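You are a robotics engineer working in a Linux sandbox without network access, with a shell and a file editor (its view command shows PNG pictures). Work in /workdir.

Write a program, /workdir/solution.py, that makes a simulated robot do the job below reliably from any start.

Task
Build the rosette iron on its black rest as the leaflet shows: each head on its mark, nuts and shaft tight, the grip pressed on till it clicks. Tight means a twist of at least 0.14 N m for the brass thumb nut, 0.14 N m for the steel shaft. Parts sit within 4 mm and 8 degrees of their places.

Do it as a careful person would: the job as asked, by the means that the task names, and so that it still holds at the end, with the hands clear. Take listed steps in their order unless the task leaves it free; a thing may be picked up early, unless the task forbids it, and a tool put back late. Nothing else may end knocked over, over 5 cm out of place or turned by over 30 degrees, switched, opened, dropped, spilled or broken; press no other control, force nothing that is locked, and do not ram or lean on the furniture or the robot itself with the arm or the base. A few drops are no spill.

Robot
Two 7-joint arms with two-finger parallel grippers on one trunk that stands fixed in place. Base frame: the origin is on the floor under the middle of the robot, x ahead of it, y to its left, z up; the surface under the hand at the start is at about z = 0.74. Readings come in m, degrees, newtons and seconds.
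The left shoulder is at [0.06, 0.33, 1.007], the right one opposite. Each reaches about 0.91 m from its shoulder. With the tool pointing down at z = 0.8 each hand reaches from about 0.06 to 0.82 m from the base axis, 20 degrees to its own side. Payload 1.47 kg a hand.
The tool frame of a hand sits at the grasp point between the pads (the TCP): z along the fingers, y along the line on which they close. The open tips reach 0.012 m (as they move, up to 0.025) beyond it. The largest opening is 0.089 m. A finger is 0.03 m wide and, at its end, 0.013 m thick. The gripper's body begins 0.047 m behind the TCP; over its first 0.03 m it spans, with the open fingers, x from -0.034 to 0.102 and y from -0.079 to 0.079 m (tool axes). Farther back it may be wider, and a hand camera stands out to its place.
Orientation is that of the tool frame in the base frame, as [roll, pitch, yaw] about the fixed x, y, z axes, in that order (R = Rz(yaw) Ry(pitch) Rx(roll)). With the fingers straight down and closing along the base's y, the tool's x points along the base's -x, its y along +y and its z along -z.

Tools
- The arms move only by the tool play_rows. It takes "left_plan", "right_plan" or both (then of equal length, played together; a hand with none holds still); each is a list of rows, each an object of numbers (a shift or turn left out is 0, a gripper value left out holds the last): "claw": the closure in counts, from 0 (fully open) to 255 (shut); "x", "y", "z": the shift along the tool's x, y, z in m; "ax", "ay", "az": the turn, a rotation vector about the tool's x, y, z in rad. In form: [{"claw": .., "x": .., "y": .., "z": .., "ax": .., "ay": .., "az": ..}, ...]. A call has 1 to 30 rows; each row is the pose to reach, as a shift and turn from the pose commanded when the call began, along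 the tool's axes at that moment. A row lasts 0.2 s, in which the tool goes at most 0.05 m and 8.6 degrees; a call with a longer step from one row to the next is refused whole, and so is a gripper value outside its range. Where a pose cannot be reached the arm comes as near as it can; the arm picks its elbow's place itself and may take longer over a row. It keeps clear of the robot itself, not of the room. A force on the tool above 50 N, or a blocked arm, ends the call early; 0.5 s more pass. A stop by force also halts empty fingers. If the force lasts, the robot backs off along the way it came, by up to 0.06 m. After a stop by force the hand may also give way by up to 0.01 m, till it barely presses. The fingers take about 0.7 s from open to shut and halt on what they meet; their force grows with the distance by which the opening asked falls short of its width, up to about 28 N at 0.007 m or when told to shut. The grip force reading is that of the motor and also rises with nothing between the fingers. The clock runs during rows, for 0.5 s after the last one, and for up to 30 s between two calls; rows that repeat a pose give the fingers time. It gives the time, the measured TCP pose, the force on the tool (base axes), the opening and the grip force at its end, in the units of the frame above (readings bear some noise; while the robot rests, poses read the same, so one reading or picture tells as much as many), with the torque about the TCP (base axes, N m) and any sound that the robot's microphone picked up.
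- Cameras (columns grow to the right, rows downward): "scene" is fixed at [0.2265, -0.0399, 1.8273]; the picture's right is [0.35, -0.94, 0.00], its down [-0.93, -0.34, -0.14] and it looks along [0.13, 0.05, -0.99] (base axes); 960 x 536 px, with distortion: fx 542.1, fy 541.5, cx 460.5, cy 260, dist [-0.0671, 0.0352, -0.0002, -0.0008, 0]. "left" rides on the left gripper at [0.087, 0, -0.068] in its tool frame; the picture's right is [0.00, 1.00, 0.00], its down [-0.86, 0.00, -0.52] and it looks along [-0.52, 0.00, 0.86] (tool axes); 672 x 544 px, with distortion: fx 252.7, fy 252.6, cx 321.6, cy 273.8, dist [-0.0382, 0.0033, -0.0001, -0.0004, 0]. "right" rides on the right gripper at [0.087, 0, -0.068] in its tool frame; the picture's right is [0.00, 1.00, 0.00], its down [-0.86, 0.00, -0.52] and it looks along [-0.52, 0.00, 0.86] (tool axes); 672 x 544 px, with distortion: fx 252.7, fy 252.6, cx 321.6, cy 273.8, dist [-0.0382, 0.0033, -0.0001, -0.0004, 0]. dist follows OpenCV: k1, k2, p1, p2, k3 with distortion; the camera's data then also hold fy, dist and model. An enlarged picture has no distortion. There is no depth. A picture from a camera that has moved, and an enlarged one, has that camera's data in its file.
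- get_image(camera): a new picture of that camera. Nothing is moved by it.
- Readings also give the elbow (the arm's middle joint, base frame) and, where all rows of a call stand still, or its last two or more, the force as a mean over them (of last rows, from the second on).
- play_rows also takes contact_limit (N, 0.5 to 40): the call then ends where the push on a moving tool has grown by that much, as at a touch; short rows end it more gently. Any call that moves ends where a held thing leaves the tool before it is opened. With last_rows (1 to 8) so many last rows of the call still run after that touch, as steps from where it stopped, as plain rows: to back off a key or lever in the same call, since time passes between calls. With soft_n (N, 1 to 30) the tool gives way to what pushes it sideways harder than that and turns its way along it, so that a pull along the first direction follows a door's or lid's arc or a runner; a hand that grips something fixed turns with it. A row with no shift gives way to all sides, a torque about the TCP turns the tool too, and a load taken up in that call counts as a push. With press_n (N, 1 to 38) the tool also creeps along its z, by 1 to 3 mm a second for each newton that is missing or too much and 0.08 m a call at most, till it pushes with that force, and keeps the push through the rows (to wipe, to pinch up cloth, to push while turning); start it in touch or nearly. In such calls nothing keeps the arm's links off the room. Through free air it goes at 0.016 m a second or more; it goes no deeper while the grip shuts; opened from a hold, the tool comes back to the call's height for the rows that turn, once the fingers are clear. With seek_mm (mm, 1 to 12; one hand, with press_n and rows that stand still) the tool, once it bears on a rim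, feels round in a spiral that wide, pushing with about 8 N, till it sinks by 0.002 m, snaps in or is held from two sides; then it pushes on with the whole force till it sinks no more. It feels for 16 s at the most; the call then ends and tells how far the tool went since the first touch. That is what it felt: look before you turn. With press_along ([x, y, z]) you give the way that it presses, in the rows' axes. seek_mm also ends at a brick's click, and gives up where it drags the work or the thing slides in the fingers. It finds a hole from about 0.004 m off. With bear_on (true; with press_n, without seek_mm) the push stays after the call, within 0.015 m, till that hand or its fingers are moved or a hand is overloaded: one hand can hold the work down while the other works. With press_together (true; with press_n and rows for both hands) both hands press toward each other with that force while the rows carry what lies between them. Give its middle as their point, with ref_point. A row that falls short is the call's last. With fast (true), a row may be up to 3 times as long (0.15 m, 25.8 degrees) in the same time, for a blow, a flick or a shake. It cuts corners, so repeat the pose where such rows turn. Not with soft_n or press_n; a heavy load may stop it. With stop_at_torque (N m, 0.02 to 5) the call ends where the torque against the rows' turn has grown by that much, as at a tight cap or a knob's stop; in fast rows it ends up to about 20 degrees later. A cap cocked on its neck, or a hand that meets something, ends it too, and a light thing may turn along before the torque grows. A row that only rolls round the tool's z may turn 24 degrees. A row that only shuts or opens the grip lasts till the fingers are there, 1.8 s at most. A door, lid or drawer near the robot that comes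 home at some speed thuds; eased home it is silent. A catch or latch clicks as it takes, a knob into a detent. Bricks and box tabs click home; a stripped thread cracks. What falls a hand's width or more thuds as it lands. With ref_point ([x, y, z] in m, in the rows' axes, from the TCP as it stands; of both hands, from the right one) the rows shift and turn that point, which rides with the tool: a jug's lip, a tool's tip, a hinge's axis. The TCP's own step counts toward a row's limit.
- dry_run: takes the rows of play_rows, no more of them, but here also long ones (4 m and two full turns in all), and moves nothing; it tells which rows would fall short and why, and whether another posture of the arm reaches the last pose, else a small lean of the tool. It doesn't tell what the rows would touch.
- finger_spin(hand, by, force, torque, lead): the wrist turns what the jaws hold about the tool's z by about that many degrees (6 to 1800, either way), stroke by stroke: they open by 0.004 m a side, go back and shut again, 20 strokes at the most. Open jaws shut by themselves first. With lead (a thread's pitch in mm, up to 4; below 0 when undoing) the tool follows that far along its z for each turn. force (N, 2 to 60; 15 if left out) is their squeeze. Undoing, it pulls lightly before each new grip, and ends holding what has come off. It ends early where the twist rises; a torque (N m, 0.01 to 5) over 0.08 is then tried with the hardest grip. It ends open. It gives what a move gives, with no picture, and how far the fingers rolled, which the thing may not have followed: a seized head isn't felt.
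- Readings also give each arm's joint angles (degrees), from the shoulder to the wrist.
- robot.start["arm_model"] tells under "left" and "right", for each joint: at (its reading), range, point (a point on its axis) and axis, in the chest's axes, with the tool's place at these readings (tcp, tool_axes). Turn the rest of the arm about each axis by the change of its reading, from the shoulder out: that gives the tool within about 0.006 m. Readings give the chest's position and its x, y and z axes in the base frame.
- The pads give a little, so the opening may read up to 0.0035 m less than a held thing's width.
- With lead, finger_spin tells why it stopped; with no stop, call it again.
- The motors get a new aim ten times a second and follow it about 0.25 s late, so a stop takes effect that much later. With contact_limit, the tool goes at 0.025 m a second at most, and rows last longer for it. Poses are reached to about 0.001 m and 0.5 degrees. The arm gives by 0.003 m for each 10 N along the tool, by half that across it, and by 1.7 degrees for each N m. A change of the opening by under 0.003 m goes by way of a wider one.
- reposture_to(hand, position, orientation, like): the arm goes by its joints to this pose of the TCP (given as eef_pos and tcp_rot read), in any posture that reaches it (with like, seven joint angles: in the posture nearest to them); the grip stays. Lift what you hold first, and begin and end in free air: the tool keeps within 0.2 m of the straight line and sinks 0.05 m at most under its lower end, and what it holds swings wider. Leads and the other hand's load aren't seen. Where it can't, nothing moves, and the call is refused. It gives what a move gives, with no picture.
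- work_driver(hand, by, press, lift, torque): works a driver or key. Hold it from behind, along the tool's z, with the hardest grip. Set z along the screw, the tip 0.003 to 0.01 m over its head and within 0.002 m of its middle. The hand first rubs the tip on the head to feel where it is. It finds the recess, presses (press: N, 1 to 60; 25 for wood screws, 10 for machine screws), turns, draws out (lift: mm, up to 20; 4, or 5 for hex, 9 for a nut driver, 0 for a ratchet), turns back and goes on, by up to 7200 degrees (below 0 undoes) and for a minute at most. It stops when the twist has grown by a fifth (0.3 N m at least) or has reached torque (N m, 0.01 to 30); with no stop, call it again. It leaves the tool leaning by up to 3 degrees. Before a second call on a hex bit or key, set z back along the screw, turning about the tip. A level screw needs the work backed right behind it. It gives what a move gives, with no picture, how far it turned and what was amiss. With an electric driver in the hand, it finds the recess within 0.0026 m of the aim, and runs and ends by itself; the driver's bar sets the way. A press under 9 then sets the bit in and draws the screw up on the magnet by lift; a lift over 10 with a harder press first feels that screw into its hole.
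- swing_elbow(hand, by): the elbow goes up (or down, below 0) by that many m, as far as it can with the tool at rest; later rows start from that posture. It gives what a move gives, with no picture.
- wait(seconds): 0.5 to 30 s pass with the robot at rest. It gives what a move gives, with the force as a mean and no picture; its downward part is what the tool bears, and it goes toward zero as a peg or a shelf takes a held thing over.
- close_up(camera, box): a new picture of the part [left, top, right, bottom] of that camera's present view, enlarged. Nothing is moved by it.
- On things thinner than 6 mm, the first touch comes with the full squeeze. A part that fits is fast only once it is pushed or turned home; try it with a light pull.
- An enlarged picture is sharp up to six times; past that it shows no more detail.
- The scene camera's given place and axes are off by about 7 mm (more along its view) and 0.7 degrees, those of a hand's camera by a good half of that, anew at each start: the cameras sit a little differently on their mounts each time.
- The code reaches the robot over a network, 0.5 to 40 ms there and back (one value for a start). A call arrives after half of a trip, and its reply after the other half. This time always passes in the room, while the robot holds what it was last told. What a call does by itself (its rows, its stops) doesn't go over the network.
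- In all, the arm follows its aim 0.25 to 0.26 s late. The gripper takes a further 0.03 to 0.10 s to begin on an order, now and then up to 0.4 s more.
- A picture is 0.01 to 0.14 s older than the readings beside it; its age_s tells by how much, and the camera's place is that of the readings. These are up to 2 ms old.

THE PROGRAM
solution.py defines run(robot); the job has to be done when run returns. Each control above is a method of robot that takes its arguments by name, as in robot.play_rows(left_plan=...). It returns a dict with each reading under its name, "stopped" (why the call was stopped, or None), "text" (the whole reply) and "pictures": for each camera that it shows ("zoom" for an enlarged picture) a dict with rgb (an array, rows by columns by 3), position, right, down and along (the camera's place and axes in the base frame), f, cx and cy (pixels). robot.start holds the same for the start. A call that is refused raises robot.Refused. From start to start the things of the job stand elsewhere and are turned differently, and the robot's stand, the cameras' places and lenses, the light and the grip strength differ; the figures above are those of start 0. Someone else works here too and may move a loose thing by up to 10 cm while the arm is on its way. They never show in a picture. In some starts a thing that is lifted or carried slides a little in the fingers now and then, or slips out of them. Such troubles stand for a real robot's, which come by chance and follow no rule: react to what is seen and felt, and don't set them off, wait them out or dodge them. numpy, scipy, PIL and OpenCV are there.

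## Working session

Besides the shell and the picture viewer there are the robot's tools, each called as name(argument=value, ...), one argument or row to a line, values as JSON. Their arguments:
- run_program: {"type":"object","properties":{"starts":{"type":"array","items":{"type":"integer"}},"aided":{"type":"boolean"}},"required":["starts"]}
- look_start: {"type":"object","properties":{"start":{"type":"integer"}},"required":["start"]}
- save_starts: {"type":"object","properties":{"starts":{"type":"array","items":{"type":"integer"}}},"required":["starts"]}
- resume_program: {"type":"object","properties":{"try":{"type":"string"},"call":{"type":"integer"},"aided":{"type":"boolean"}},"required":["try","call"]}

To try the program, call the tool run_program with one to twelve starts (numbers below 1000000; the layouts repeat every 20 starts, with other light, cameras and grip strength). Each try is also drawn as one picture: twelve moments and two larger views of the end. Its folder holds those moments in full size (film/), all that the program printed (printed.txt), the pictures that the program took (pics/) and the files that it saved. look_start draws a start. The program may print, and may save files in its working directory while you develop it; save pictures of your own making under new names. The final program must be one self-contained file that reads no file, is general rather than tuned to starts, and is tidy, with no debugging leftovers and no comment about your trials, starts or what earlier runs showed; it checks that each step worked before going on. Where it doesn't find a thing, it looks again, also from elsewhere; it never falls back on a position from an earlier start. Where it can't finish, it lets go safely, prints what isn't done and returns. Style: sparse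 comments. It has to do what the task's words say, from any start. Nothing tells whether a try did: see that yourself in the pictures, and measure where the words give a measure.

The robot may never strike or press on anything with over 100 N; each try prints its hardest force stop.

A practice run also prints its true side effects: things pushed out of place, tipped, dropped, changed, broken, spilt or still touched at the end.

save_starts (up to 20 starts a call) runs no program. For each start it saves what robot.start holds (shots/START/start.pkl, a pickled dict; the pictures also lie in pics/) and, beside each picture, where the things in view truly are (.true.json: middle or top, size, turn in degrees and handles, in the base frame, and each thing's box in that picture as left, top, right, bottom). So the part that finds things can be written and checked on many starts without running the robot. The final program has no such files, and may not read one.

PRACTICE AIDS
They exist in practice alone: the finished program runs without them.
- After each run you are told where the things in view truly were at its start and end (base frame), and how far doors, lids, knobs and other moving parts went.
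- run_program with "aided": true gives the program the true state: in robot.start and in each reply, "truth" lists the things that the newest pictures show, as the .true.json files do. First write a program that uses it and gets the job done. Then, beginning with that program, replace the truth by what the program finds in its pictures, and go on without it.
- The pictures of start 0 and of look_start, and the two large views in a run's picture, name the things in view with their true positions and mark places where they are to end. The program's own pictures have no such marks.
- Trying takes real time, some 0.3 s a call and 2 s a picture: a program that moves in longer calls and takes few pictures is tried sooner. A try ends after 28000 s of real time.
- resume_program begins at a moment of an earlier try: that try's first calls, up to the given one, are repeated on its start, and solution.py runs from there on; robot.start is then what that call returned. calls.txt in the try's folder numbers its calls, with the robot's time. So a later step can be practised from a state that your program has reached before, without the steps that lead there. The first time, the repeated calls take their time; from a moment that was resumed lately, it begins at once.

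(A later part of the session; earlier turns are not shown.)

```bash
cd /workdir && ls && wc -l src/*.py && cat tools/build.sh && cat src/a_shapes.py src/b_vision.py
```

```text
cal10.pkl
cal2.pkl
exp
pics
runs
shots
solution.py
src
start0
tools
v
  213 src/a_shapes.py
  160 src/b_vision.py
  215 src/c_find.py
  174 src/d_arm.py
  125 src/e_bench.py
  135 src/f_cell.py
  191 src/g_hands.py
  142 src/h_job.py
   65 src/z_dev.py
 1420 total
#!/bin/bash
# usage: build.sh [final | extra files]
cd /workdir
if [ "$1" = final ]; then cat src/[a-y]_*.py > solution.py; else cat src/[a-y]_*.py src/z_dev.py "$@" > solution.py; fi
python3 -c "
import runpy; runpy.run_path('/workdir/solution.py')" && wc -l solution.py
"""Builds the rosette iron on its rest: heads, cross, thumb nuts, shaft, guard and grip."""
from collections import namedtuple
from functools import cached_property
from itertools import product

import cv2
import numpy as np
from scipy.optimize import least_squares
from scipy.spatial.transform import Rotation

MM = 0.001
DEG = np.pi / 180
UP = np.array([0.0, 0.0, 1.0])
BENCH = 0.740
HEADS = ('flower', 'wheel', 'star', 'heart')


class Trouble(Exception):
    """A step did not work."""


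def turn(vector):
    return Rotation.from_rotvec(vector).as_matrix()


def turn_of(matrix):
    return Rotation.from_matrix(matrix).as_rotvec()


def unit(v):
    return v / np.maximum(np.linalg.norm(v, axis=-1, keepdims=True), 1e-12)


def wrap(angle, period=360):
    return (angle + period / 2) % period - period / 2


def polar(r, angle):
    return np.stack([r * np.cos(angle), r * np.sin(angle)], -1)


def distances(a, b):
    return np.linalg.norm(np.asarray(a)[:, None, :2] - np.asarray(b)[None, :, :2], axis=2)


class Pose:
    def __init__(self, p, R=None):
        self.p = np.array(p, float)
        self.R = np.eye(3) if R is None else R

    def __mul__(self, other):
        return Pose(self.p + self.R @ other.p, self.R @ other.R)

    def inverse(self):
        return Pose(-self.R.T @ self.p, self.R.T)

    def out(self, points):
        return np.asarray(points) @ self.R.T + self.p

    def into(self, points):
        return (np.asarray(points) - self.p) @ self.R

    def raised(self, dz):
        return Pose(self.p + dz * UP, self.R)

    def spun(self, degrees):
        return Pose(self.p, self.R @ turn(UP * degrees * DEG))

    @property
    def yaw(self):
        return np.arctan2(self.R[1, 0], self.R[0, 0]) / DEG

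    @property
    def tilt(self):
        return np.arccos(np.clip(self.R[2, 2], -1, 1)) / DEG


def upright(p, yaw=0.0):
    return Pose(p).spun(yaw)


def pointing_down(p, yaw, lean=0.0):
    """A tool pose; a lean above 0 swings the fingers toward the camera's side."""
    return Pose(p, turn(UP * yaw * DEG) @ np.diag([1.0, -1, -1]) @ turn([0, lean * DEG, 0]))


# ---------------------------------------------------------------- the parts, in mm

def circle(r, centre=(0, 0)):
    return polar(r, np.linspace(0, 2 * np.pi, 73)) + centre


def head_outline(kind):
    """Centre line of the rim, and the outer ends of the spokes."""
    a = np.linspace(0, 2 * np.pi, 361)
    if kind == 'flower':
        return polar(15.4 + 13.5 * np.abs(np.cos(3 * a)) ** 0.5, a), polar(17, np.arange(30, 360, 60) * DEG)
    if kind == 'wheel':
        return circle(28.95), polar(28, np.arange(0, 360, 45) * DEG)
    if kind == 'star':
        corners = polar(np.resize([28.95, 14.5], 11), np.arange(11) * 36 * DEG)
        return corners, corners[1::2]
    length = 13 * np.cos(a) - 5 * np.cos(2 * a) - 2 * np.cos(3 * a) - np.cos(4 * a)
    return np.c_[1.67 * length - 1.1, 27.85 * np.sin(a) ** 3], np.array([[-6, 21], [-6, -21]])


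def resample(line, step):
    line = np.asarray(line, float)
    run = np.r_[0, np.cumsum(np.linalg.norm(np.diff(line, axis=0), axis=1))]
    marks = np.linspace(0, run[-1], max(2, int(round(run[-1] / step)) + 1))
    ends = np.stack([np.interp(marks, run, column) for column in line.T], -1)
    return (ends[1:] + ends[:-1]) / 2, unit(np.diff(ends, axis=0))


class Shape:
    """A turned body (z, r) with sharp edges on level faces."""

    def __init__(self, profile, period=None, reach=None, sides=(0, 0)):
        self.profile = np.array(profile, float) * MM
        self.height = self.profile[-1, 0]
        self.reach = self.profile[:, 1].max() if reach is None else reach * MM
        self.period = period
        self.edges = np.zeros((0, 7))
        spots, slopes = resample(self.profile, 2 * MM)
        keep = (slopes[:, 0] > 0.5) & (spots[:, 0] > sides[0] * MM) & (spots[:, 0] < sides[1] * MM)
        self.sides = np.c_[spots[keep], slopes[keep, 1] / slopes[keep, 0]]

    def edge(self, line, z, grey=True, offset=0.0, step=1.5):
        """An edge whose face lies to the left of the line; grey faces are bare steel."""
        spots, along = resample(line, step)
        spots = spots + offset * np.c_[along[:, 1], -along[:, 0]]
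        n = len(spots)
        rows = np.c_[spots * MM, np.full(n, z * MM), along, np.zeros(n), np.full(n, grey)]
        self.edges = np.vstack([self.edges, rows])
        return self

    @cached_property
    def cloud(self):
        spots = np.vstack([resample(np.vstack([self.profile, [self.height, 0]]), 3 * MM)[0], self.profile])
        rings = [np.c_[circle(r)[::2], np.full(37, z)] for z, r in spots]
        return np.vstack(rings + [self.edges[:, :3]])

    def inside(self, points):
        r = np.interp(points[..., 2], *self.profile.T, left=0, right=0)
        return np.hypot(points[..., 0], points[..., 1]) < r - 0.25 * MM

    def contour(self, eye):
        """Visible edge points from eye, the normals of their sight planes, and their greyness."""
        points, along, grey = self.edges[:, :3], self.edges[:, 3:6], self.edges[:, 6]
        normals = unit(np.cross(along, eye - points))
        grey = grey * (eye[2] > points[:, 2])
        z, r, slope = self.sides.T
        cosine = (r + slope * (eye[2] - z)) / max(np.hypot(eye[0], eye[1]), 1e-6)
        ok = np.abs(cosine) < 0.98
        for sign in (-1, 1):
            angle = np.arctan2(eye[1], eye[0]) + sign * np.arccos(cosine[ok])
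            points = np.vstack([points, np.c_[polar(r[ok], angle), z[ok]]])
            normals = np.vstack([normals, unit(np.c_[polar(1, angle), -slope[ok]])])
            grey = np.r_[grey, np.zeros(ok.sum())]
        steps = np.r_[1, 2, 3:70:3][:, None] * MM
        seen = ~self.inside(points[:, None] + steps * unit(eye - points)[:, None]).any(1)
        return points[seen], normals[seen], grey[seen]


def head_shape(kind):
    period = {'flower': 60, 'wheel': 45, 'star': 72, 'heart': 360}[kind]
    shape = Shape([(0, 6), (45.9, 6), (46, 3), (64.5, 3), (66, 1.8)], period, 30, (24, 46))
    rim, spokes = head_outline(kind)
    for line in [rim] + [np.array([7 * unit(end), end - unit(end)]) for end in spokes]:
        shape.edge(line, 14, offset=0.9, step=2).edge(line[::-1], 14, offset=0.9, step=2)
    return shape.edge(circle(5.9), 46, step=1).edge(circle(1.9), 66, grey=False, step=0.6)


def cross_shape():
    shape = Shape([(0, 10), (17.9, 10), (18, 4), (28.5, 4), (30, 3)], 90, 67)
    end = polar(10.3, np.linspace(-90, 90, 7) * DEG) + [56.57, 0]
    for angle in (45, 135, 225, 315):
        R = turn(UP * angle * DEG)[:2, :2]
        shape.edge(np.vstack([[12, -10.3], end, [12, 10.3]]) @ R.T, 4, step=2.5)
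        shape.edge(circle(4.25, [56.57, 0])[::-1] @ R.T, 4, step=1.2)
    return shape.edge(circle(9.8), 18, grey=False)


def turned_shapes():
    nut = Shape([(0, 7.4), (0.7, 10.45), (10.7, 10.45), (11.4, 9.9), (12, 7.4)], sides=(1, 11))
    for r, z in ((10.45, 0.8), (7.7, 0.1), (3.5, 0), (10.3, 10.9), (7.7, 11.8), (3.5, 12)):
        nut.edge(circle(r), z, grey=False, step=1)
    shaft = Shape([(0, 11.5), (14, 11.5), (14.1, 8.5), (15, 8.5), (15.1, 6.5), (55.5, 6.5), (55.6, 3.8), (99, 3.8),
                   (102, 2.3)], sides=(1, 99))
    shaft.edge(circle(11.5), 13.8, step=1).edge(circle(6.5), 55.5, step=0.8).edge(circle(2.3), 102, step=0.6)
    rod = Shape([(0, 0), (66, 0), (66.1, 3.8), (99, 3.8), (102, 2.3)], sides=(68, 99))
    rod.edge(circle(2.3), 102, step=0.5).edge(circle(3.8), 99, grey=False, step=0.8)
    guard = Shape([(0, 28), (8, 28), (10, 26)], sides=(0, 8))
    for r, z in ((28, 0), (28, 8), (26, 10)):
        guard.edge(circle(r), z, grey=False, step=2)
    guard.edge(circle(4.45), 10, grey=False, step=0.6)
    grip = Shape([(0, 10.4), (11.5, 10.4), (11.6, 9.5), (30, 11.7), (45, 13), (64.5, 13.5), (76, 11.5), (84, 5.5)],
                 sides=(1, 84))
    for r, z in ((10.4, 0), (10.2, 11.5), (11.5, 76)):
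        grip.edge(circle(r), z, grey=False, step=1.2)
    return {'nut': nut, 'shaft': shaft, 'rod': rod, 'guard': guard, 'grip': grip}


def marks_shape():
    shape = Shape([(0, 0), (0.1, 0)], 360, 113)
    for kind, seat in SEATS.items():
        shape.edge(0.85 * head_outline(kind)[0] + seat.p[:2] / MM, 0, grey=False)
    return shape


SEATS = {kind: Pose([x * MM, y * MM, 0]) for kind, (x, y) in zip(HEADS, ((40, 40), (40, -40), (-40, 40), (-40, -40)))}
MARKS = marks_shape()
SHAPES = {kind: head_shape(kind) for kind in HEADS} | {'cross': cross_shape()} | turned_shapes()


# ---------------------------------------------------------------- pictures

def finger_tip(gap):
    """How far the finger tips reach beyond the TCP at this opening."""
    return 0.0245 - 0.0125 * (gap / 0.089) ** 2


def inside_hand(points, gap, margin=0.0):
    """Which points, in the tool's axes, lie in the fingers, their links or the gripper's body."""
    x, y, z = np.abs(points[..., 0]) - margin, np.abs(points[..., 1]), points[..., 2] - margin
    back = finger_tip(gap) - z
    outer = gap / 2 + margin + np.where(back < 0.014, 0.009, 0.016) + 1.2 * np.maximum(back - 0.036, 0)
    finger = (back > 0) & (x < 0.016 + 0.006 * (back > 0.036)) & (y > gap / 2 - margin) & (y < outer)
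    return finger | ((z < -0.046) & (x < 0.04) & (y < 0.09))


class View:
    def __init__(self, picture, mount=np.zeros(6), gain=1.0, tool=None, gap=0.089):
        self.picture, self.tool, self.gap = picture, tool, gap
        self.f, self.centre = picture['f'], np.array([picture['cx'], picture['cy']])
        self.size = np.array(picture['rgb'].shape[1::-1])
        self.gain = gain
        self.cache = {}
        self.remount(mount)

    def remount(self, mount):
        self.eye = camera_pose(self.picture) * Pose(mount[:3], turn(mount[3:]))

    @property
    def rgb(self):
        return self.picture['rgb'] * np.float32(self.gain)

    def project(self, points):
        local = self.eye.into(points)
        return local[..., :2] / np.maximum(local[..., 2:], 1e-3) * self.f + self.centre

    def on_plane(self, pixels, z):
        pixels = np.asarray(pixels, float)
        rays = np.concatenate([(pixels - self.centre) / self.f, np.ones(pixels.shape[:-1] + (1,))], -1) @ self.eye.R.T
        return self.eye.p + rays * ((z - self.eye.p[2]) / np.minimum(rays[..., 2:], -0.05))

    def sees(self, points):
        pixels = self.project(points)
        seen = ((pixels > 3) & (pixels < self.size - 4)).all(-1)
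        if self.tool is not None:
            local, eye = self.tool.into(points), self.tool.into(self.eye.p)
            for x in (0.016, 0.008, 0.0, -0.008, -0.016, 0.021, 0.039):
                share = ((x - eye[0]) / np.minimum(local[..., 0] - eye[0], -1e-6))[..., None]
                seen &= (share[..., 0] > 1) | ~inside_hand(eye + share * (local - eye), self.gap, 0.3 * MM)
        return seen

    def sample(self, image, points):
        pixels = self.project(points).astype(np.float32)
        return cv2.remap(image, pixels[..., 0], pixels[..., 1], cv2.INTER_LINEAR)

    def edge_field(self):
        if 'edges' not in self.cache:
            self.cache['edges'] = edge_field(self.rgb, max(0.8, self.f / 1000))
        return self.cache['edges']


def camera_pose(picture):
    u, _, v = np.linalg.svd(np.c_[picture['right'], picture['down'], picture['along']])
    return Pose(picture['position'], u @ v)


def greyness(rgb):
    return rgb[..., 2] - 0.55 * np.maximum(rgb[..., 0], rgb[..., 1])


def edge_field(rgb, blur):
    """Per pixel: strength and doubled direction of the colour edge, and the way toward bare steel."""
    rgb = cv2.GaussianBlur(rgb, (0, 0), blur)
    gx, gy = (cv2.Sobel(rgb, cv2.CV_32F, k, 1 - k, scale=blur / 8) for k in (1, 0))
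    xx, yy, xy = (cv2.transform(a * b, np.ones((1, 3))) for a, b in ((gx, gx), (gy, gy), (gx, gy)))
    power = xx + yy
    crest = power / (cv2.dilate(power, np.ones((3, 3)), iterations=int(round(blur + 0.3))) + 1e-3)
    scale = crest / (power + 30)
    grey = greyness(rgb)
    return np.dstack([(xx - yy) * scale, 2 * xy * scale] + [cv2.Sobel(grey, cv2.CV_32F, k, 1 - k) for k in (1, 0)])


def edge_profiles(view, shape, pose, offsets):
    """How edge-like the picture is at each offset across each visible edge point of the shape."""
    points, normals, grey = shape.contour(pose.into(view.eye.p))
    points, normals = pose.out(points), normals @ pose.R.T
    seen = view.sees(points)
    points, normals, grey = points[seen], normals[seen], grey[seen, None]
    if not len(points):
        return points, normals, np.zeros((0, len(offsets)))
    field = view.sample(view.edge_field(), points[:, None] + offsets[:, None] * normals[:, None])
    nx, ny = unit(normals @ view.eye.R[:, :2]).T[..., None]
    support = np.maximum(field[..., 0] * (nx * nx - ny * ny) + field[..., 1] * 2 * nx * ny, 0) ** 2
    wrong_way = field[..., 2] * nx + field[..., 3] * ny > 0
    return points, normals, support * (1 - 0.85 * grey * wrong_way)


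def match(view, shape, pose):
    """The share of the shape's edges that the picture shows."""
    pixel = np.linalg.norm(pose.p - view.eye.p) / view.f
    support = edge_profiles(view, shape, pose, np.linspace(-1, 1, 5) * max(0.3 * MM, 0.6 * pixel))[2]
    return support.max(1).sum() / max(len(support), 40)


def fit(views, shape, guess, spread, axes=np.eye(3), start=None, blurs=(1.6, 1.0, 0.6, 0.35, 0.22)):
    """Pulls the shape onto the edges; spread is the doubt about guess, in mm and degrees along axes."""
    frame = np.kron(np.eye(2), axes)
    prior = frame @ np.diag((np.array(spread) * np.repeat([MM, DEG], 3)) ** -2.0) @ frame.T
    pose = start or guess
    for blur in np.array(blurs) * MM:
        offsets = np.linspace(-3.5, 3.5, 29) * blur
        points, normals, support = map(np.vstack, zip(*(edge_profiles(v, shape, pose, offsets) for v in views)))
        slopes = np.c_[normals, np.cross(points - pose.p, normals)]
        drift = np.r_[pose.p - guess.p, turn_of(pose.R @ guess.R.T)]
        step = np.zeros(6)
        for _ in range(8):
            pull = support * np.exp(-0.5 * ((offsets - (slopes @ step)[:, None]) / blur) ** 2)
            total = pull.sum(1)
            weighted = slopes.T * (total / (total + 0.5) / (2 * blur) ** 2)
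            target = pull @ offsets / np.maximum(total, 1e-9)
            step = np.linalg.solve(weighted @ slopes + prior, weighted @ target - prior @ drift)
        pose = Pose(pose.p + step[:3], turn(step[3:]) @ pose.R)
    return pose, min(match(v, shape, pose) for v in views)


def best_fit(views, shape, starts, spread, axes=np.eye(3), guess=None, keep=3):
    rough = [fit(views, shape, guess or s, spread, axes, s, (1.2, 0.7, 0.45)) + (s,) for s in starts]
    rough.sort(key=lambda r: -r[1])
    fine = [fit(views, shape, guess or s, spread, axes, pose, (0.5, 0.35, 0.22, 0.22)) for pose, _, s in rough[:keep]]
    return max(fine, key=lambda r: r[1])


def lattice(axes, *reaches, step=MM):
    """Shifts along the columns of axes, each up to its reach in mm."""
    ticks = [np.arange(-round(r * MM / step), round(r * MM / step) + 1) * step for r in reaches]
    return np.stack(np.meshgrid(*ticks), -1).reshape(-1, 3) @ axes.T


def scan(views, shape, poses, shifts, count=3):
    """The few shifted poses whose edges are best seen."""
    scores = np.zeros((len(poses), len(shifts)))
    for view in views:
        sigma = 0.5 * MM * view.f / np.linalg.norm(poses[0].p - view.eye.p)
        field = cv2.GaussianBlur(view.edge_field()[..., :2], (0, 0), sigma)
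        for row, pose in zip(scores, poses):
            points, normals, _ = shape.contour(pose.into(view.eye.p))
            points, normals = pose.out(points), normals @ pose.R.T
            seen = view.sees(points)
            if seen.any():
                nx, ny = unit(normals[seen] @ view.eye.R[:, :2]).T
                found = view.sample(field, shifts[:, None] + points[seen])
                row += (found[..., 0] @ (nx * nx - ny * ny) + found[..., 1] @ (2 * nx * ny)) / max(seen.sum(), 40)
    picked = []
    for _ in range(count):
        i, j = np.unravel_index(scores.argmax(), scores.shape)
        picked.append(Pose(poses[i].p + shifts[j], poses[i].R))
        scores[i, np.linalg.norm(shifts - shifts[j], axis=1) < 2.2 * MM] = -9
    return picked
```

```bash
cd /workdir && cat src/c_find.py src/d_arm.py
```

```text
# ---------------------------------------------------------------- finding things

class Grid:
    """A level raster over the bench; rows run along y, columns along x."""

    def __init__(self, low, high, step):
        self.low, self.step = np.array(low[:2], float), step
        self.shape = tuple(np.maximum(np.ceil((np.array(high[:2]) - self.low) / step), 1).astype(int)[::-1])

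    def points(self, z):
        rows, columns = np.indices(self.shape)
        return np.dstack([self.place(np.dstack([columns, rows])), np.full(self.shape, z)])

    def place(self, cells):
        return self.low + np.asarray(cells) * self.step

    def cell(self, places):
        return (np.asarray(places)[..., :2] - self.low) / self.step

    def read(self, image, places):
        cells = np.clip(np.round(self.cell(places)).astype(int), 0, np.array(self.shape[::-1]) - 1)
        return image[cells[..., 1], cells[..., 0]]

    def draw(self, view, z):
        """The view as seen from straight above at height z, and where it is valid."""
        points = self.points(z)
        seen = cv2.resize(view.sees(points[1::3, 1::3]).astype(np.uint8), self.shape[::-1])
        return view.sample(view.rgb, points), cv2.erode(seen, np.ones((5, 5))) > 0


def footprint(view, low, high, step):
    corners = view.on_plane(np.array([[0, 0], [0, 1], [1, 0], [1, 1]]) * view.size, BENCH)[:, :2]
    low, high = np.maximum(corners.min(0), low), np.minimum(corners.max(0), high)
    return Grid(low, np.maximum(high, low + 0.15), step)


def disc(size):
    return cv2.getStructuringElement(cv2.MORPH_ELLIPSE, (int(size) | 1,) * 2)


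def tidy(mask, opening, closing):
    mask = cv2.morphologyEx(mask.astype(np.uint8), cv2.MORPH_OPEN, disc(opening))
    return cv2.morphologyEx(mask, cv2.MORPH_CLOSE, disc(closing))


def blobs(mask, grid):
    """(centre, area in mm², outline) of each patch."""
    found = []
    for line in cv2.findContours(mask, cv2.RETR_EXTERNAL, cv2.CHAIN_APPROX_NONE)[0]:
        m = cv2.moments(line)
        if m['m00'] > 4:
            centre = grid.place([m['m10'] / m['m00'], m['m01'] / m['m00']])
            found.append((centre, m['m00'] * (grid.step / MM) ** 2, grid.place(line[:, 0])))
    return found


def wood_balance(rgb):
    """Channel gains that give the bench its usual tone."""
    r, g, b = rgb[::3, ::3].reshape(-1, 3).T + 1.0
    wood = (r > 60) & (r < 250) & (g < 0.96 * r) & (g > 0.68 * r) & (b < 0.83 * g) & (b > 0.48 * g)
    if wood.mean() < 0.03:
        return np.ones(3)
    return np.array([1, 0.82 / np.median(g[wood] / r[wood]), 0.56 / np.median(b[wood] / r[wood])])


def colours(rgb):
    hue, sat, val = cv2.split(cv2.cvtColor(cv2.GaussianBlur(rgb, (0, 0), 0.7), cv2.COLOR_RGB2HSV))
    wood = (hue > 30) & (hue < 41) & (sat > 0.22) & (sat < 0.68) & (val > 45)
    if wood.mean() > 0.05:
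        hue = hue + 35.5 - np.median(hue[wood])
    hue = wrap(hue)
    return {
        'wood': wood,
        'green': (hue > 105) & (hue < 175) & (sat > 0.12) & (val > 25),
        'blue': (hue < -120) & (hue > -165) & (sat > 0.3) & (val > 35),
        'white': (sat < np.where((hue > 105) & (hue < 175), 0.1, 0.21)) & (val > 75),
        'red': (np.abs(hue - 5) < 14) & (sat > 0.5) & (val > 60),
        'brass': (hue > 39.3) & (hue < 62) & (val > 55) & ((sat > 0.72) | ((hue > 40.5) & (sat > 0.3) & (val > 190))),
        'orange': (hue > 8) & (val > 55) & (((hue < 33.3) & (sat > 0.68)) | ((hue < 28) & (sat > 0.2) & (val > 170))),
    }


def find_rest(view):
    """The rest's pose, from four red marks on the corners of a square, or None."""
    z = BENCH + 8.7 * MM
    grid = footprint(view, [0.1, -0.6], [0.9, 0.6], 1.5 * MM)
    rgb, seen = grid.draw(view, z)
    marks = np.array([c for c, area, _ in blobs(tidy(colours(rgb)['red'] & seen, 1, 5), grid) if 450 < area < 2400])
    for a in marks:
        for b in marks:
            middle, half = (a + b) / 2, (a - b) / 2
            others = middle + np.outer([1, -1], [-half[1], half[0]])
            if abs(np.hypot(*half) - 56.6 * MM) < 4 * MM and distances(marks, others).min(0).max() < 7 * MM:
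                yaw = np.arctan2(half[1], half[0]) / DEG + 45
                starts = [upright([*middle, z], yaw + quarter) for quarter in (0, 90, 180, 270)]
                pose, score = best_fit([view], MARKS, starts, (5, 5, 8, 1, 1, 2), keep=1)
                return upright([*view.on_plane(view.project(pose.p), z)], pose.yaw) if score > 0.45 else None
    return None


def calibrate(views):
    """The camera's true seat on the hand and the rest's pose, from views of the marks at several turns."""
    corners = np.array([seat.p for seat in SEATS.values()])
    sightings = []
    for view in views:
        rest = find_rest(view)
        if rest is not None:
            pose = fit([view], MARKS, rest, (9, 9, 9, 2, 2, 3))[0]
            sightings.append((view, view.project(pose.out(corners)), rest))
    if len(sightings) < 4:
        raise Trouble('the marks were not seen well enough to set the camera')

    def errors(x):
        found, places = [], upright(x[6:9], x[9]).out(corners)
        for view, pixels, _ in sightings:
            view.remount(x[:6])
            found.append((view.on_plane(pixels, x[8]) - places)[:, :2].ravel() / (0.1 * MM))
        return np.concatenate(found + [x[:3] / (8 * MM), x[3:6] / DEG, [(x[8] - rest.p[2]) / (0.5 * MM)]])

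    rest = sightings[0][2]
    x = least_squares(errors, np.r_[np.zeros(6), rest.p, rest.yaw], x_scale=[MM] * 9 + [1]).x
    x = least_squares(errors, x, x_scale=[MM] * 9 + [1], loss='soft_l1', f_scale=2).x
    return x[:6], upright(x[6:9], x[9]), np.sqrt(np.mean(errors(x)[:-7] ** 2)) * 0.1 * MM


class Search:
    """Looks for loose parts in one view, within a box on the bench."""

    # colour, (height, radius) of the discs that show it, least share
    DISCS = {'nut': ('brass', [(8, 10)], 0.22), 'guard': ('orange', [(9, 26)], 0.6),
             'grip': ('orange', [(20, 9), (42, 12), (66, 13), (78, 9)], 0.6),
             'shaft': ('glint', [(17, 12), (59, 7), (105, 4)], 0.12)}

    def __init__(self, view, low, high):
        self.view, self.grid = view, footprint(view, low, high, 2 * MM)
        self.tones = {name: mask.astype(np.float32) for name, mask in colours(view.rgb).items()}
        width = max(5, 9 * MM * view.f / (view.eye.p[2] - BENCH))
        glint = cv2.morphologyEx(greyness(view.rgb), cv2.MORPH_TOPHAT, np.ones((int(width),) * 2))
        self.tones['glint'] = np.clip(glint / 25 - 0.4, 0, 1)
        self.seen = view.sees(self.grid.points(BENCH + 4 * MM))
        self.ground = self.tone('wood', 0) + self.tone('green', 0) > 0.5
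        self.paper = np.zeros(self.grid.shape, np.uint8)
        white = tidy(tidy(self.tone('white', 0) > 0.5, 1, 3), 19, 31)
        for line in cv2.findContours(white, cv2.RETR_EXTERNAL, cv2.CHAIN_APPROX_SIMPLE)[0]:
            cv2.fillConvexPoly(self.paper, cv2.convexHull(line), 1)
        self.open = self.seen & (cv2.dilate(self.paper, disc(7)) == 0)
        self.spectra = {}

    def tone(self, name, z):
        return self.view.sample(self.tones[name], self.grid.points(BENCH + 4 * MM + z))

    def peaks(self, score, least, radius, count):
        rows, columns = np.nonzero((score >= cv2.dilate(score, disc(9))) & (score > least) & self.open)
        found = []
        for k in np.argsort(-score[rows, columns]):
            place = self.grid.place([columns[k], rows[k]])
            ring = circle(radius + 10 * MM, place)
            seen = self.grid.read(self.seen, ring)
            if seen.mean() > 0.4 and self.grid.read(self.ground, ring)[seen].mean() > 0.25:
                if all(np.hypot(*(place - other)) > 12 * MM for other, _ in found):
                    found.append((place, (rows[k], columns[k])))
            if len(found) == count:
                break
        return found

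    def spectrum(self, z):
        if z not in self.spectra:
            fine = Grid(self.grid.low, self.grid.place(self.grid.shape[::-1]), MM)
            rgb, seen = fine.draw(self.view, BENCH + 5 * MM + z)
            field = cv2.GaussianBlur(edge_field(rgb, 0.7)[..., :2] * seen[..., None], (0, 0), 1.1)[::2, ::2]
            size = [cv2.getOptimalDFTSize(n + 34) for n in self.grid.shape]
            self.spectra[z] = cv2.dft(np.pad(field, [(0, a - b) for a, b in zip(size + [2], field.shape)]))
        return self.spectra[z]

    def by_outline(self, kind, count):
        shape = SHAPES[kind]
        edges = shape.edges[shape.edges[:, 2] == shape.edges[0, 2]]
        spectrum = self.spectrum(edges[0, 2])
        yaws = np.arange(0, shape.period, 3 if kind == 'cross' else 6)
        maps = []
        for yaw in yaws:
            spots = upright([0, 0, 0], yaw).out(edges[:, :3])[:, :2] / self.grid.step
            doubled = -polar(1, 2 * (np.arctan2(edges[:, 4], edges[:, 3]) + yaw * DEG)) / len(edges)
            pattern = np.zeros_like(spectrum)
            for corner in np.ndindex(2, 2):
                cells = np.floor(spots).astype(int) + corner
                np.add.at(pattern, (cells[:, 1], cells[:, 0]), doubled * (1 - np.abs(spots - cells)).prod(1)[:, None])
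            likeness = cv2.idft(cv2.mulSpectrums(spectrum, cv2.dft(pattern), 0, conjB=True), flags=cv2.DFT_SCALE)
            maps.append(likeness[:self.grid.shape[0], :self.grid.shape[1], 0])
        which = np.argmax(maps, 0)
        return [upright([*place, BENCH + 5 * MM], yaws[which[cell]])
                for place, cell in self.peaks(np.max(maps, 0), 0.12, shape.reach, count)]

    def by_colour(self, kind, count):
        tone, discs, least = self.DISCS[kind]
        shares = []
        for z, r in discs:
            layer = self.tone(tone, z * MM)
            shares.append(cv2.filter2D(layer, -1, disc(r) / disc(r).sum()))
        share = np.maximum(np.prod(shares, 0), 0) ** (1 / len(discs))
        return [upright([*place, BENCH + 4 * MM]) for place, _ in self.peaks(share, least, SHAPES[kind].reach, count)]

    def belief(self, kind, pose):
        """Above 1 where such a part is taken to lie."""
        belief = match(self.view, SHAPES[kind], pose) / PARTS[kind].least
        if kind == 'nut':
            spots = pose.out([0, 0, 0.006]) + lattice(np.eye(3), 6, 6, 0, step=2 * MM)
            brass = self.view.sample(self.tones['brass'], spots[None]).mean()
            return min(max(belief, brass / 0.27), brass / 0.1)
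        return belief

    def guesses(self, kind, count=2):
        return self.by_colour(kind, count) if kind in self.DISCS else self.by_outline(kind, count)


# ---------------------------------------------------------------- the arms

def split_turn(R):
    """A tool's orientation as its yaw and its lean away from straight down (a level rotation vector)."""
    axis = np.cross(-UP, R[:, 2])
    lean = unit(axis) * np.arctan2(np.linalg.norm(axis), -R[2, 2])
    return Pose([0, 0, 0], turn(-lean) @ R).yaw, lean


def join_turn(yaw, lean):
    return turn(lean) @ pointing_down(UP, yaw).R


def claw_for(gap):
    return int(np.clip(round((1 - gap / 0.0888) * 255), 0, 255))


class Arm:
    def __init__(self, robot, hand):
        self.robot, self.hand, self.side = robot, hand, 1 if hand == 'left' else -1
        self.reply = robot.start
        self.model = robot.start['arm_model'][hand]
        self.chest = Pose(robot.start['chest position'], np.array(robot.start['chest axes']).T)
        self.shoulder = self.chest.out(self.model['point'][0])
        self.lens = robot.start['pictures'][hand]
        self.camera = self.pose.inverse() * camera_pose(self.lens)
        self.mount, self.gain = np.zeros(6), wood_balance(self.lens['rgb'])
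        self.aim, self.samples = self.pose, 1
        self.load = self.rest = self.home = None

    def reading(self, name):
        return self.reply[f'{self.hand}_{name}']

    @property
    def pose(self):
        return Pose(self.reading('eef_pos'), Rotation.from_euler('xyz', self.reading('tcp_rot'), degrees=True).as_matrix())

    @property
    def gap(self):
        return self.reading('finger_gap')

    def bearing(self, p):
        return np.arctan2(p[1] - self.shoulder[1], p[0] - self.shoulder[0]) / DEG

    def twist(self, pose):
        """How far the wrist is wound from its middle at this pose."""
        return wrap(split_turn(pose.R)[0] - self.bearing(pose.p))

    def forward(self, angles):
        pose, axes, points = self.chest, [], []
        for axis, point, at, angle in zip(self.model['axis'], self.model['point'], self.model['at'], angles):
            axes.append(pose.R @ axis)
            points.append(pose.out(point))
            R = turn(unit(np.array(axis)) * (angle - at) * DEG)
            pose = pose * Pose(point - R @ point, R)
        return pose * Pose(self.model['tcp'], np.array(self.model['tool_axes']).T), np.array(axes), np.array(points)

    def posture(self, goal):
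        """Joint angles that reach goal with the elbow upright, or None."""
        angles = np.array([-self.side * self.bearing(goal.p), 15, 0, 100, 0, 65, self.side * self.twist(goal)])
        for _ in range(30):
            pose, axes, points = self.forward(angles)
            error = np.r_[goal.p - pose.p, 0.2 * turn_of(goal.R @ pose.R.T)]
            if np.linalg.norm(error) < MM:
                low, high = np.array(self.model['range']).T
                return angles if (angles > low + 4).all() and (angles < high - 4).all() and angles[3] > 27 else None
            slopes = np.c_[np.cross(axes, pose.p - points), 0.2 * axes].T * [1, 1, 0, 1, 1, 1, 1]
            angles += np.clip(slopes.T @ np.linalg.solve(slopes @ slopes.T + 1e-4 * np.eye(6), error) / DEG, -20, 20)
        return None

    def spare_reach(self, tool):
        """How much farther the arm could stretch at this pose."""
        along = tool.R[:, 2]
        outward = unit(np.cross(np.cross(tool.p - self.shoulder, UP), along))
        return 0.642 - np.linalg.norm(tool.p - 0.247 * along - 0.076 * outward - self.shoulder)

    def call(self, name, **arguments):
        self.reply = getattr(self.robot, name)(**arguments)
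        return self.reply['stopped']

    def play(self, rows, **options):
        return self.call('play_rows', **{f'{self.hand}_plan': rows}, **options)

    def take_aim_from_readings(self):
        self.aim, self.samples = self.pose, 1

    def row(self, pose):
        step = self.aim.inverse() * pose
        return dict(zip(('x', 'y', 'z', 'ax', 'ay', 'az'), np.r_[step.p, turn_of(step.R)].tolist()))

    def between(self, a, b, step):
        """Poses from a to b, turning the way that the wrist can."""
        (_, lean_a), (_, lean_b) = split_turn(a.R), split_turn(b.R)
        yaw_a, yaw_b = (self.bearing(pose.p) + self.twist(pose) for pose in (a, b))
        swing = np.hypot(yaw_b - yaw_a, np.linalg.norm(lean_b - lean_a) / DEG)
        count = int(np.ceil(max(np.linalg.norm(b.p - a.p) / step, swing / 8.2, 1e-6)))
        return [Pose(a.p + s * (b.p - a.p), join_turn(yaw_a + s * (yaw_b - yaw_a), lean_a + s * (lean_b - lean_a)))
                for s in np.arange(1, count + 1) / count]

    def move(self, *goals, step=0.04, gap=None, settle=2):
        """Through free air, by way of the goals."""
        poses = []
        for a, b in zip((self.aim,) + goals, goals):
            poses += self.between(a, b, step)
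        poses += poses[-1:] * settle
        for part in np.array_split(poses, -(-len(poses) // 21)):
            rows = [self.row(pose) for pose in part]
            if gap is not None:
                rows[0]['claw'] = claw_for(gap)
            stopped = self.play(rows)
            self.aim = part[-1]
            if stopped or np.linalg.norm(self.pose.p - self.aim.p) > 8 * MM:
                self.take_aim_from_readings()
                raise Trouble(f'the {self.hand} arm did not get through: {stopped or "it fell short"}')
        if settle:
            self.samples = min(self.samples + 1, 8)
            off = self.aim.inverse() * self.pose
            self.aim = self.aim * Pose(off.p / self.samples, turn(turn_of(off.R) / self.samples))

    def reposture(self, goal):
        angles = self.posture(goal)
        if angles is None:
            raise Trouble(f'the {self.hand} arm cannot reach {goal.p.round(2)}')
        stopped = self.call('reposture_to', hand=self.hand, position=goal.p.tolist(), like=angles.tolist(),
                            orientation=Rotation.from_matrix(goal.R).as_euler('xyz', degrees=True).tolist())
        self.aim, self.samples = goal, 8
        if stopped:
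            self.take_aim_from_readings()
            raise Trouble(f'the {self.hand} arm was stopped: {stopped}')

    def straighten_elbow(self):
        angles = self.posture(self.aim)
        if angles is not None and np.abs(angles - self.reading('joint angles')).max() > 28:
            self.reposture(self.aim)
            self.move(self.aim, settle=1)

    def touch(self, goal, limit, step):
        """Straight toward goal till something is felt; tells whether it was."""
        start = self.aim
        poses = self.between(start, goal, step)
        for part in np.array_split(poses, -(-len(poses) // 30)):
            stopped = self.play([self.row(pose) for pose in part], contact_limit=limit)
            self.aim = part[-1]
            if stopped:
                way = unit(goal.p - start.p)
                self.aim = Pose(start.p + way * ((self.pose.p - start.p) @ way), self.aim.R)
                if np.linalg.norm(self.aim.p - self.pose.p) > 2 * MM:
                    self.take_aim_from_readings()
                return True
        return False

    def press(self, force, rows=3, **options):
        stopped = self.play([{}] * rows, press_n=force, **options)
        self.take_aim_from_readings()
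        return stopped

    def grip(self, gap=0.0):
        self.play([{'claw': claw_for(gap)}])

    def look(self, points):
        """An enlarged picture that takes in these points."""
        local = (self.pose * self.camera).into(points)
        ray = local[:, :2] / np.maximum(local[:, 2:], 0.02)
        square = np.minimum((ray ** 2).sum(1, keepdims=True), 3)
        ray = ray * (1 + self.lens['dist'][0] * square + self.lens['dist'][1] * square ** 2)
        size = np.array(self.lens['rgb'].shape[1::-1])
        pixels = np.clip(ray * self.lens['f'] + [self.lens['cx'], self.lens['cy']], 0, size)
        half = size / 2 * np.clip(((np.ptp(pixels, axis=0) + 16) / size).max(), 1 / 6, 1)
        middle = np.clip((pixels.min(0) + pixels.max(0)) / 2, half, size - half)
        box = np.round(np.r_[middle - half, middle + half]).astype(int).tolist()
        picture = self.robot.close_up(camera=self.hand, box=box)['pictures']['zoom']
        return View(picture, self.mount, self.gain, camera_pose(picture) * self.camera.inverse(), self.gap)
```

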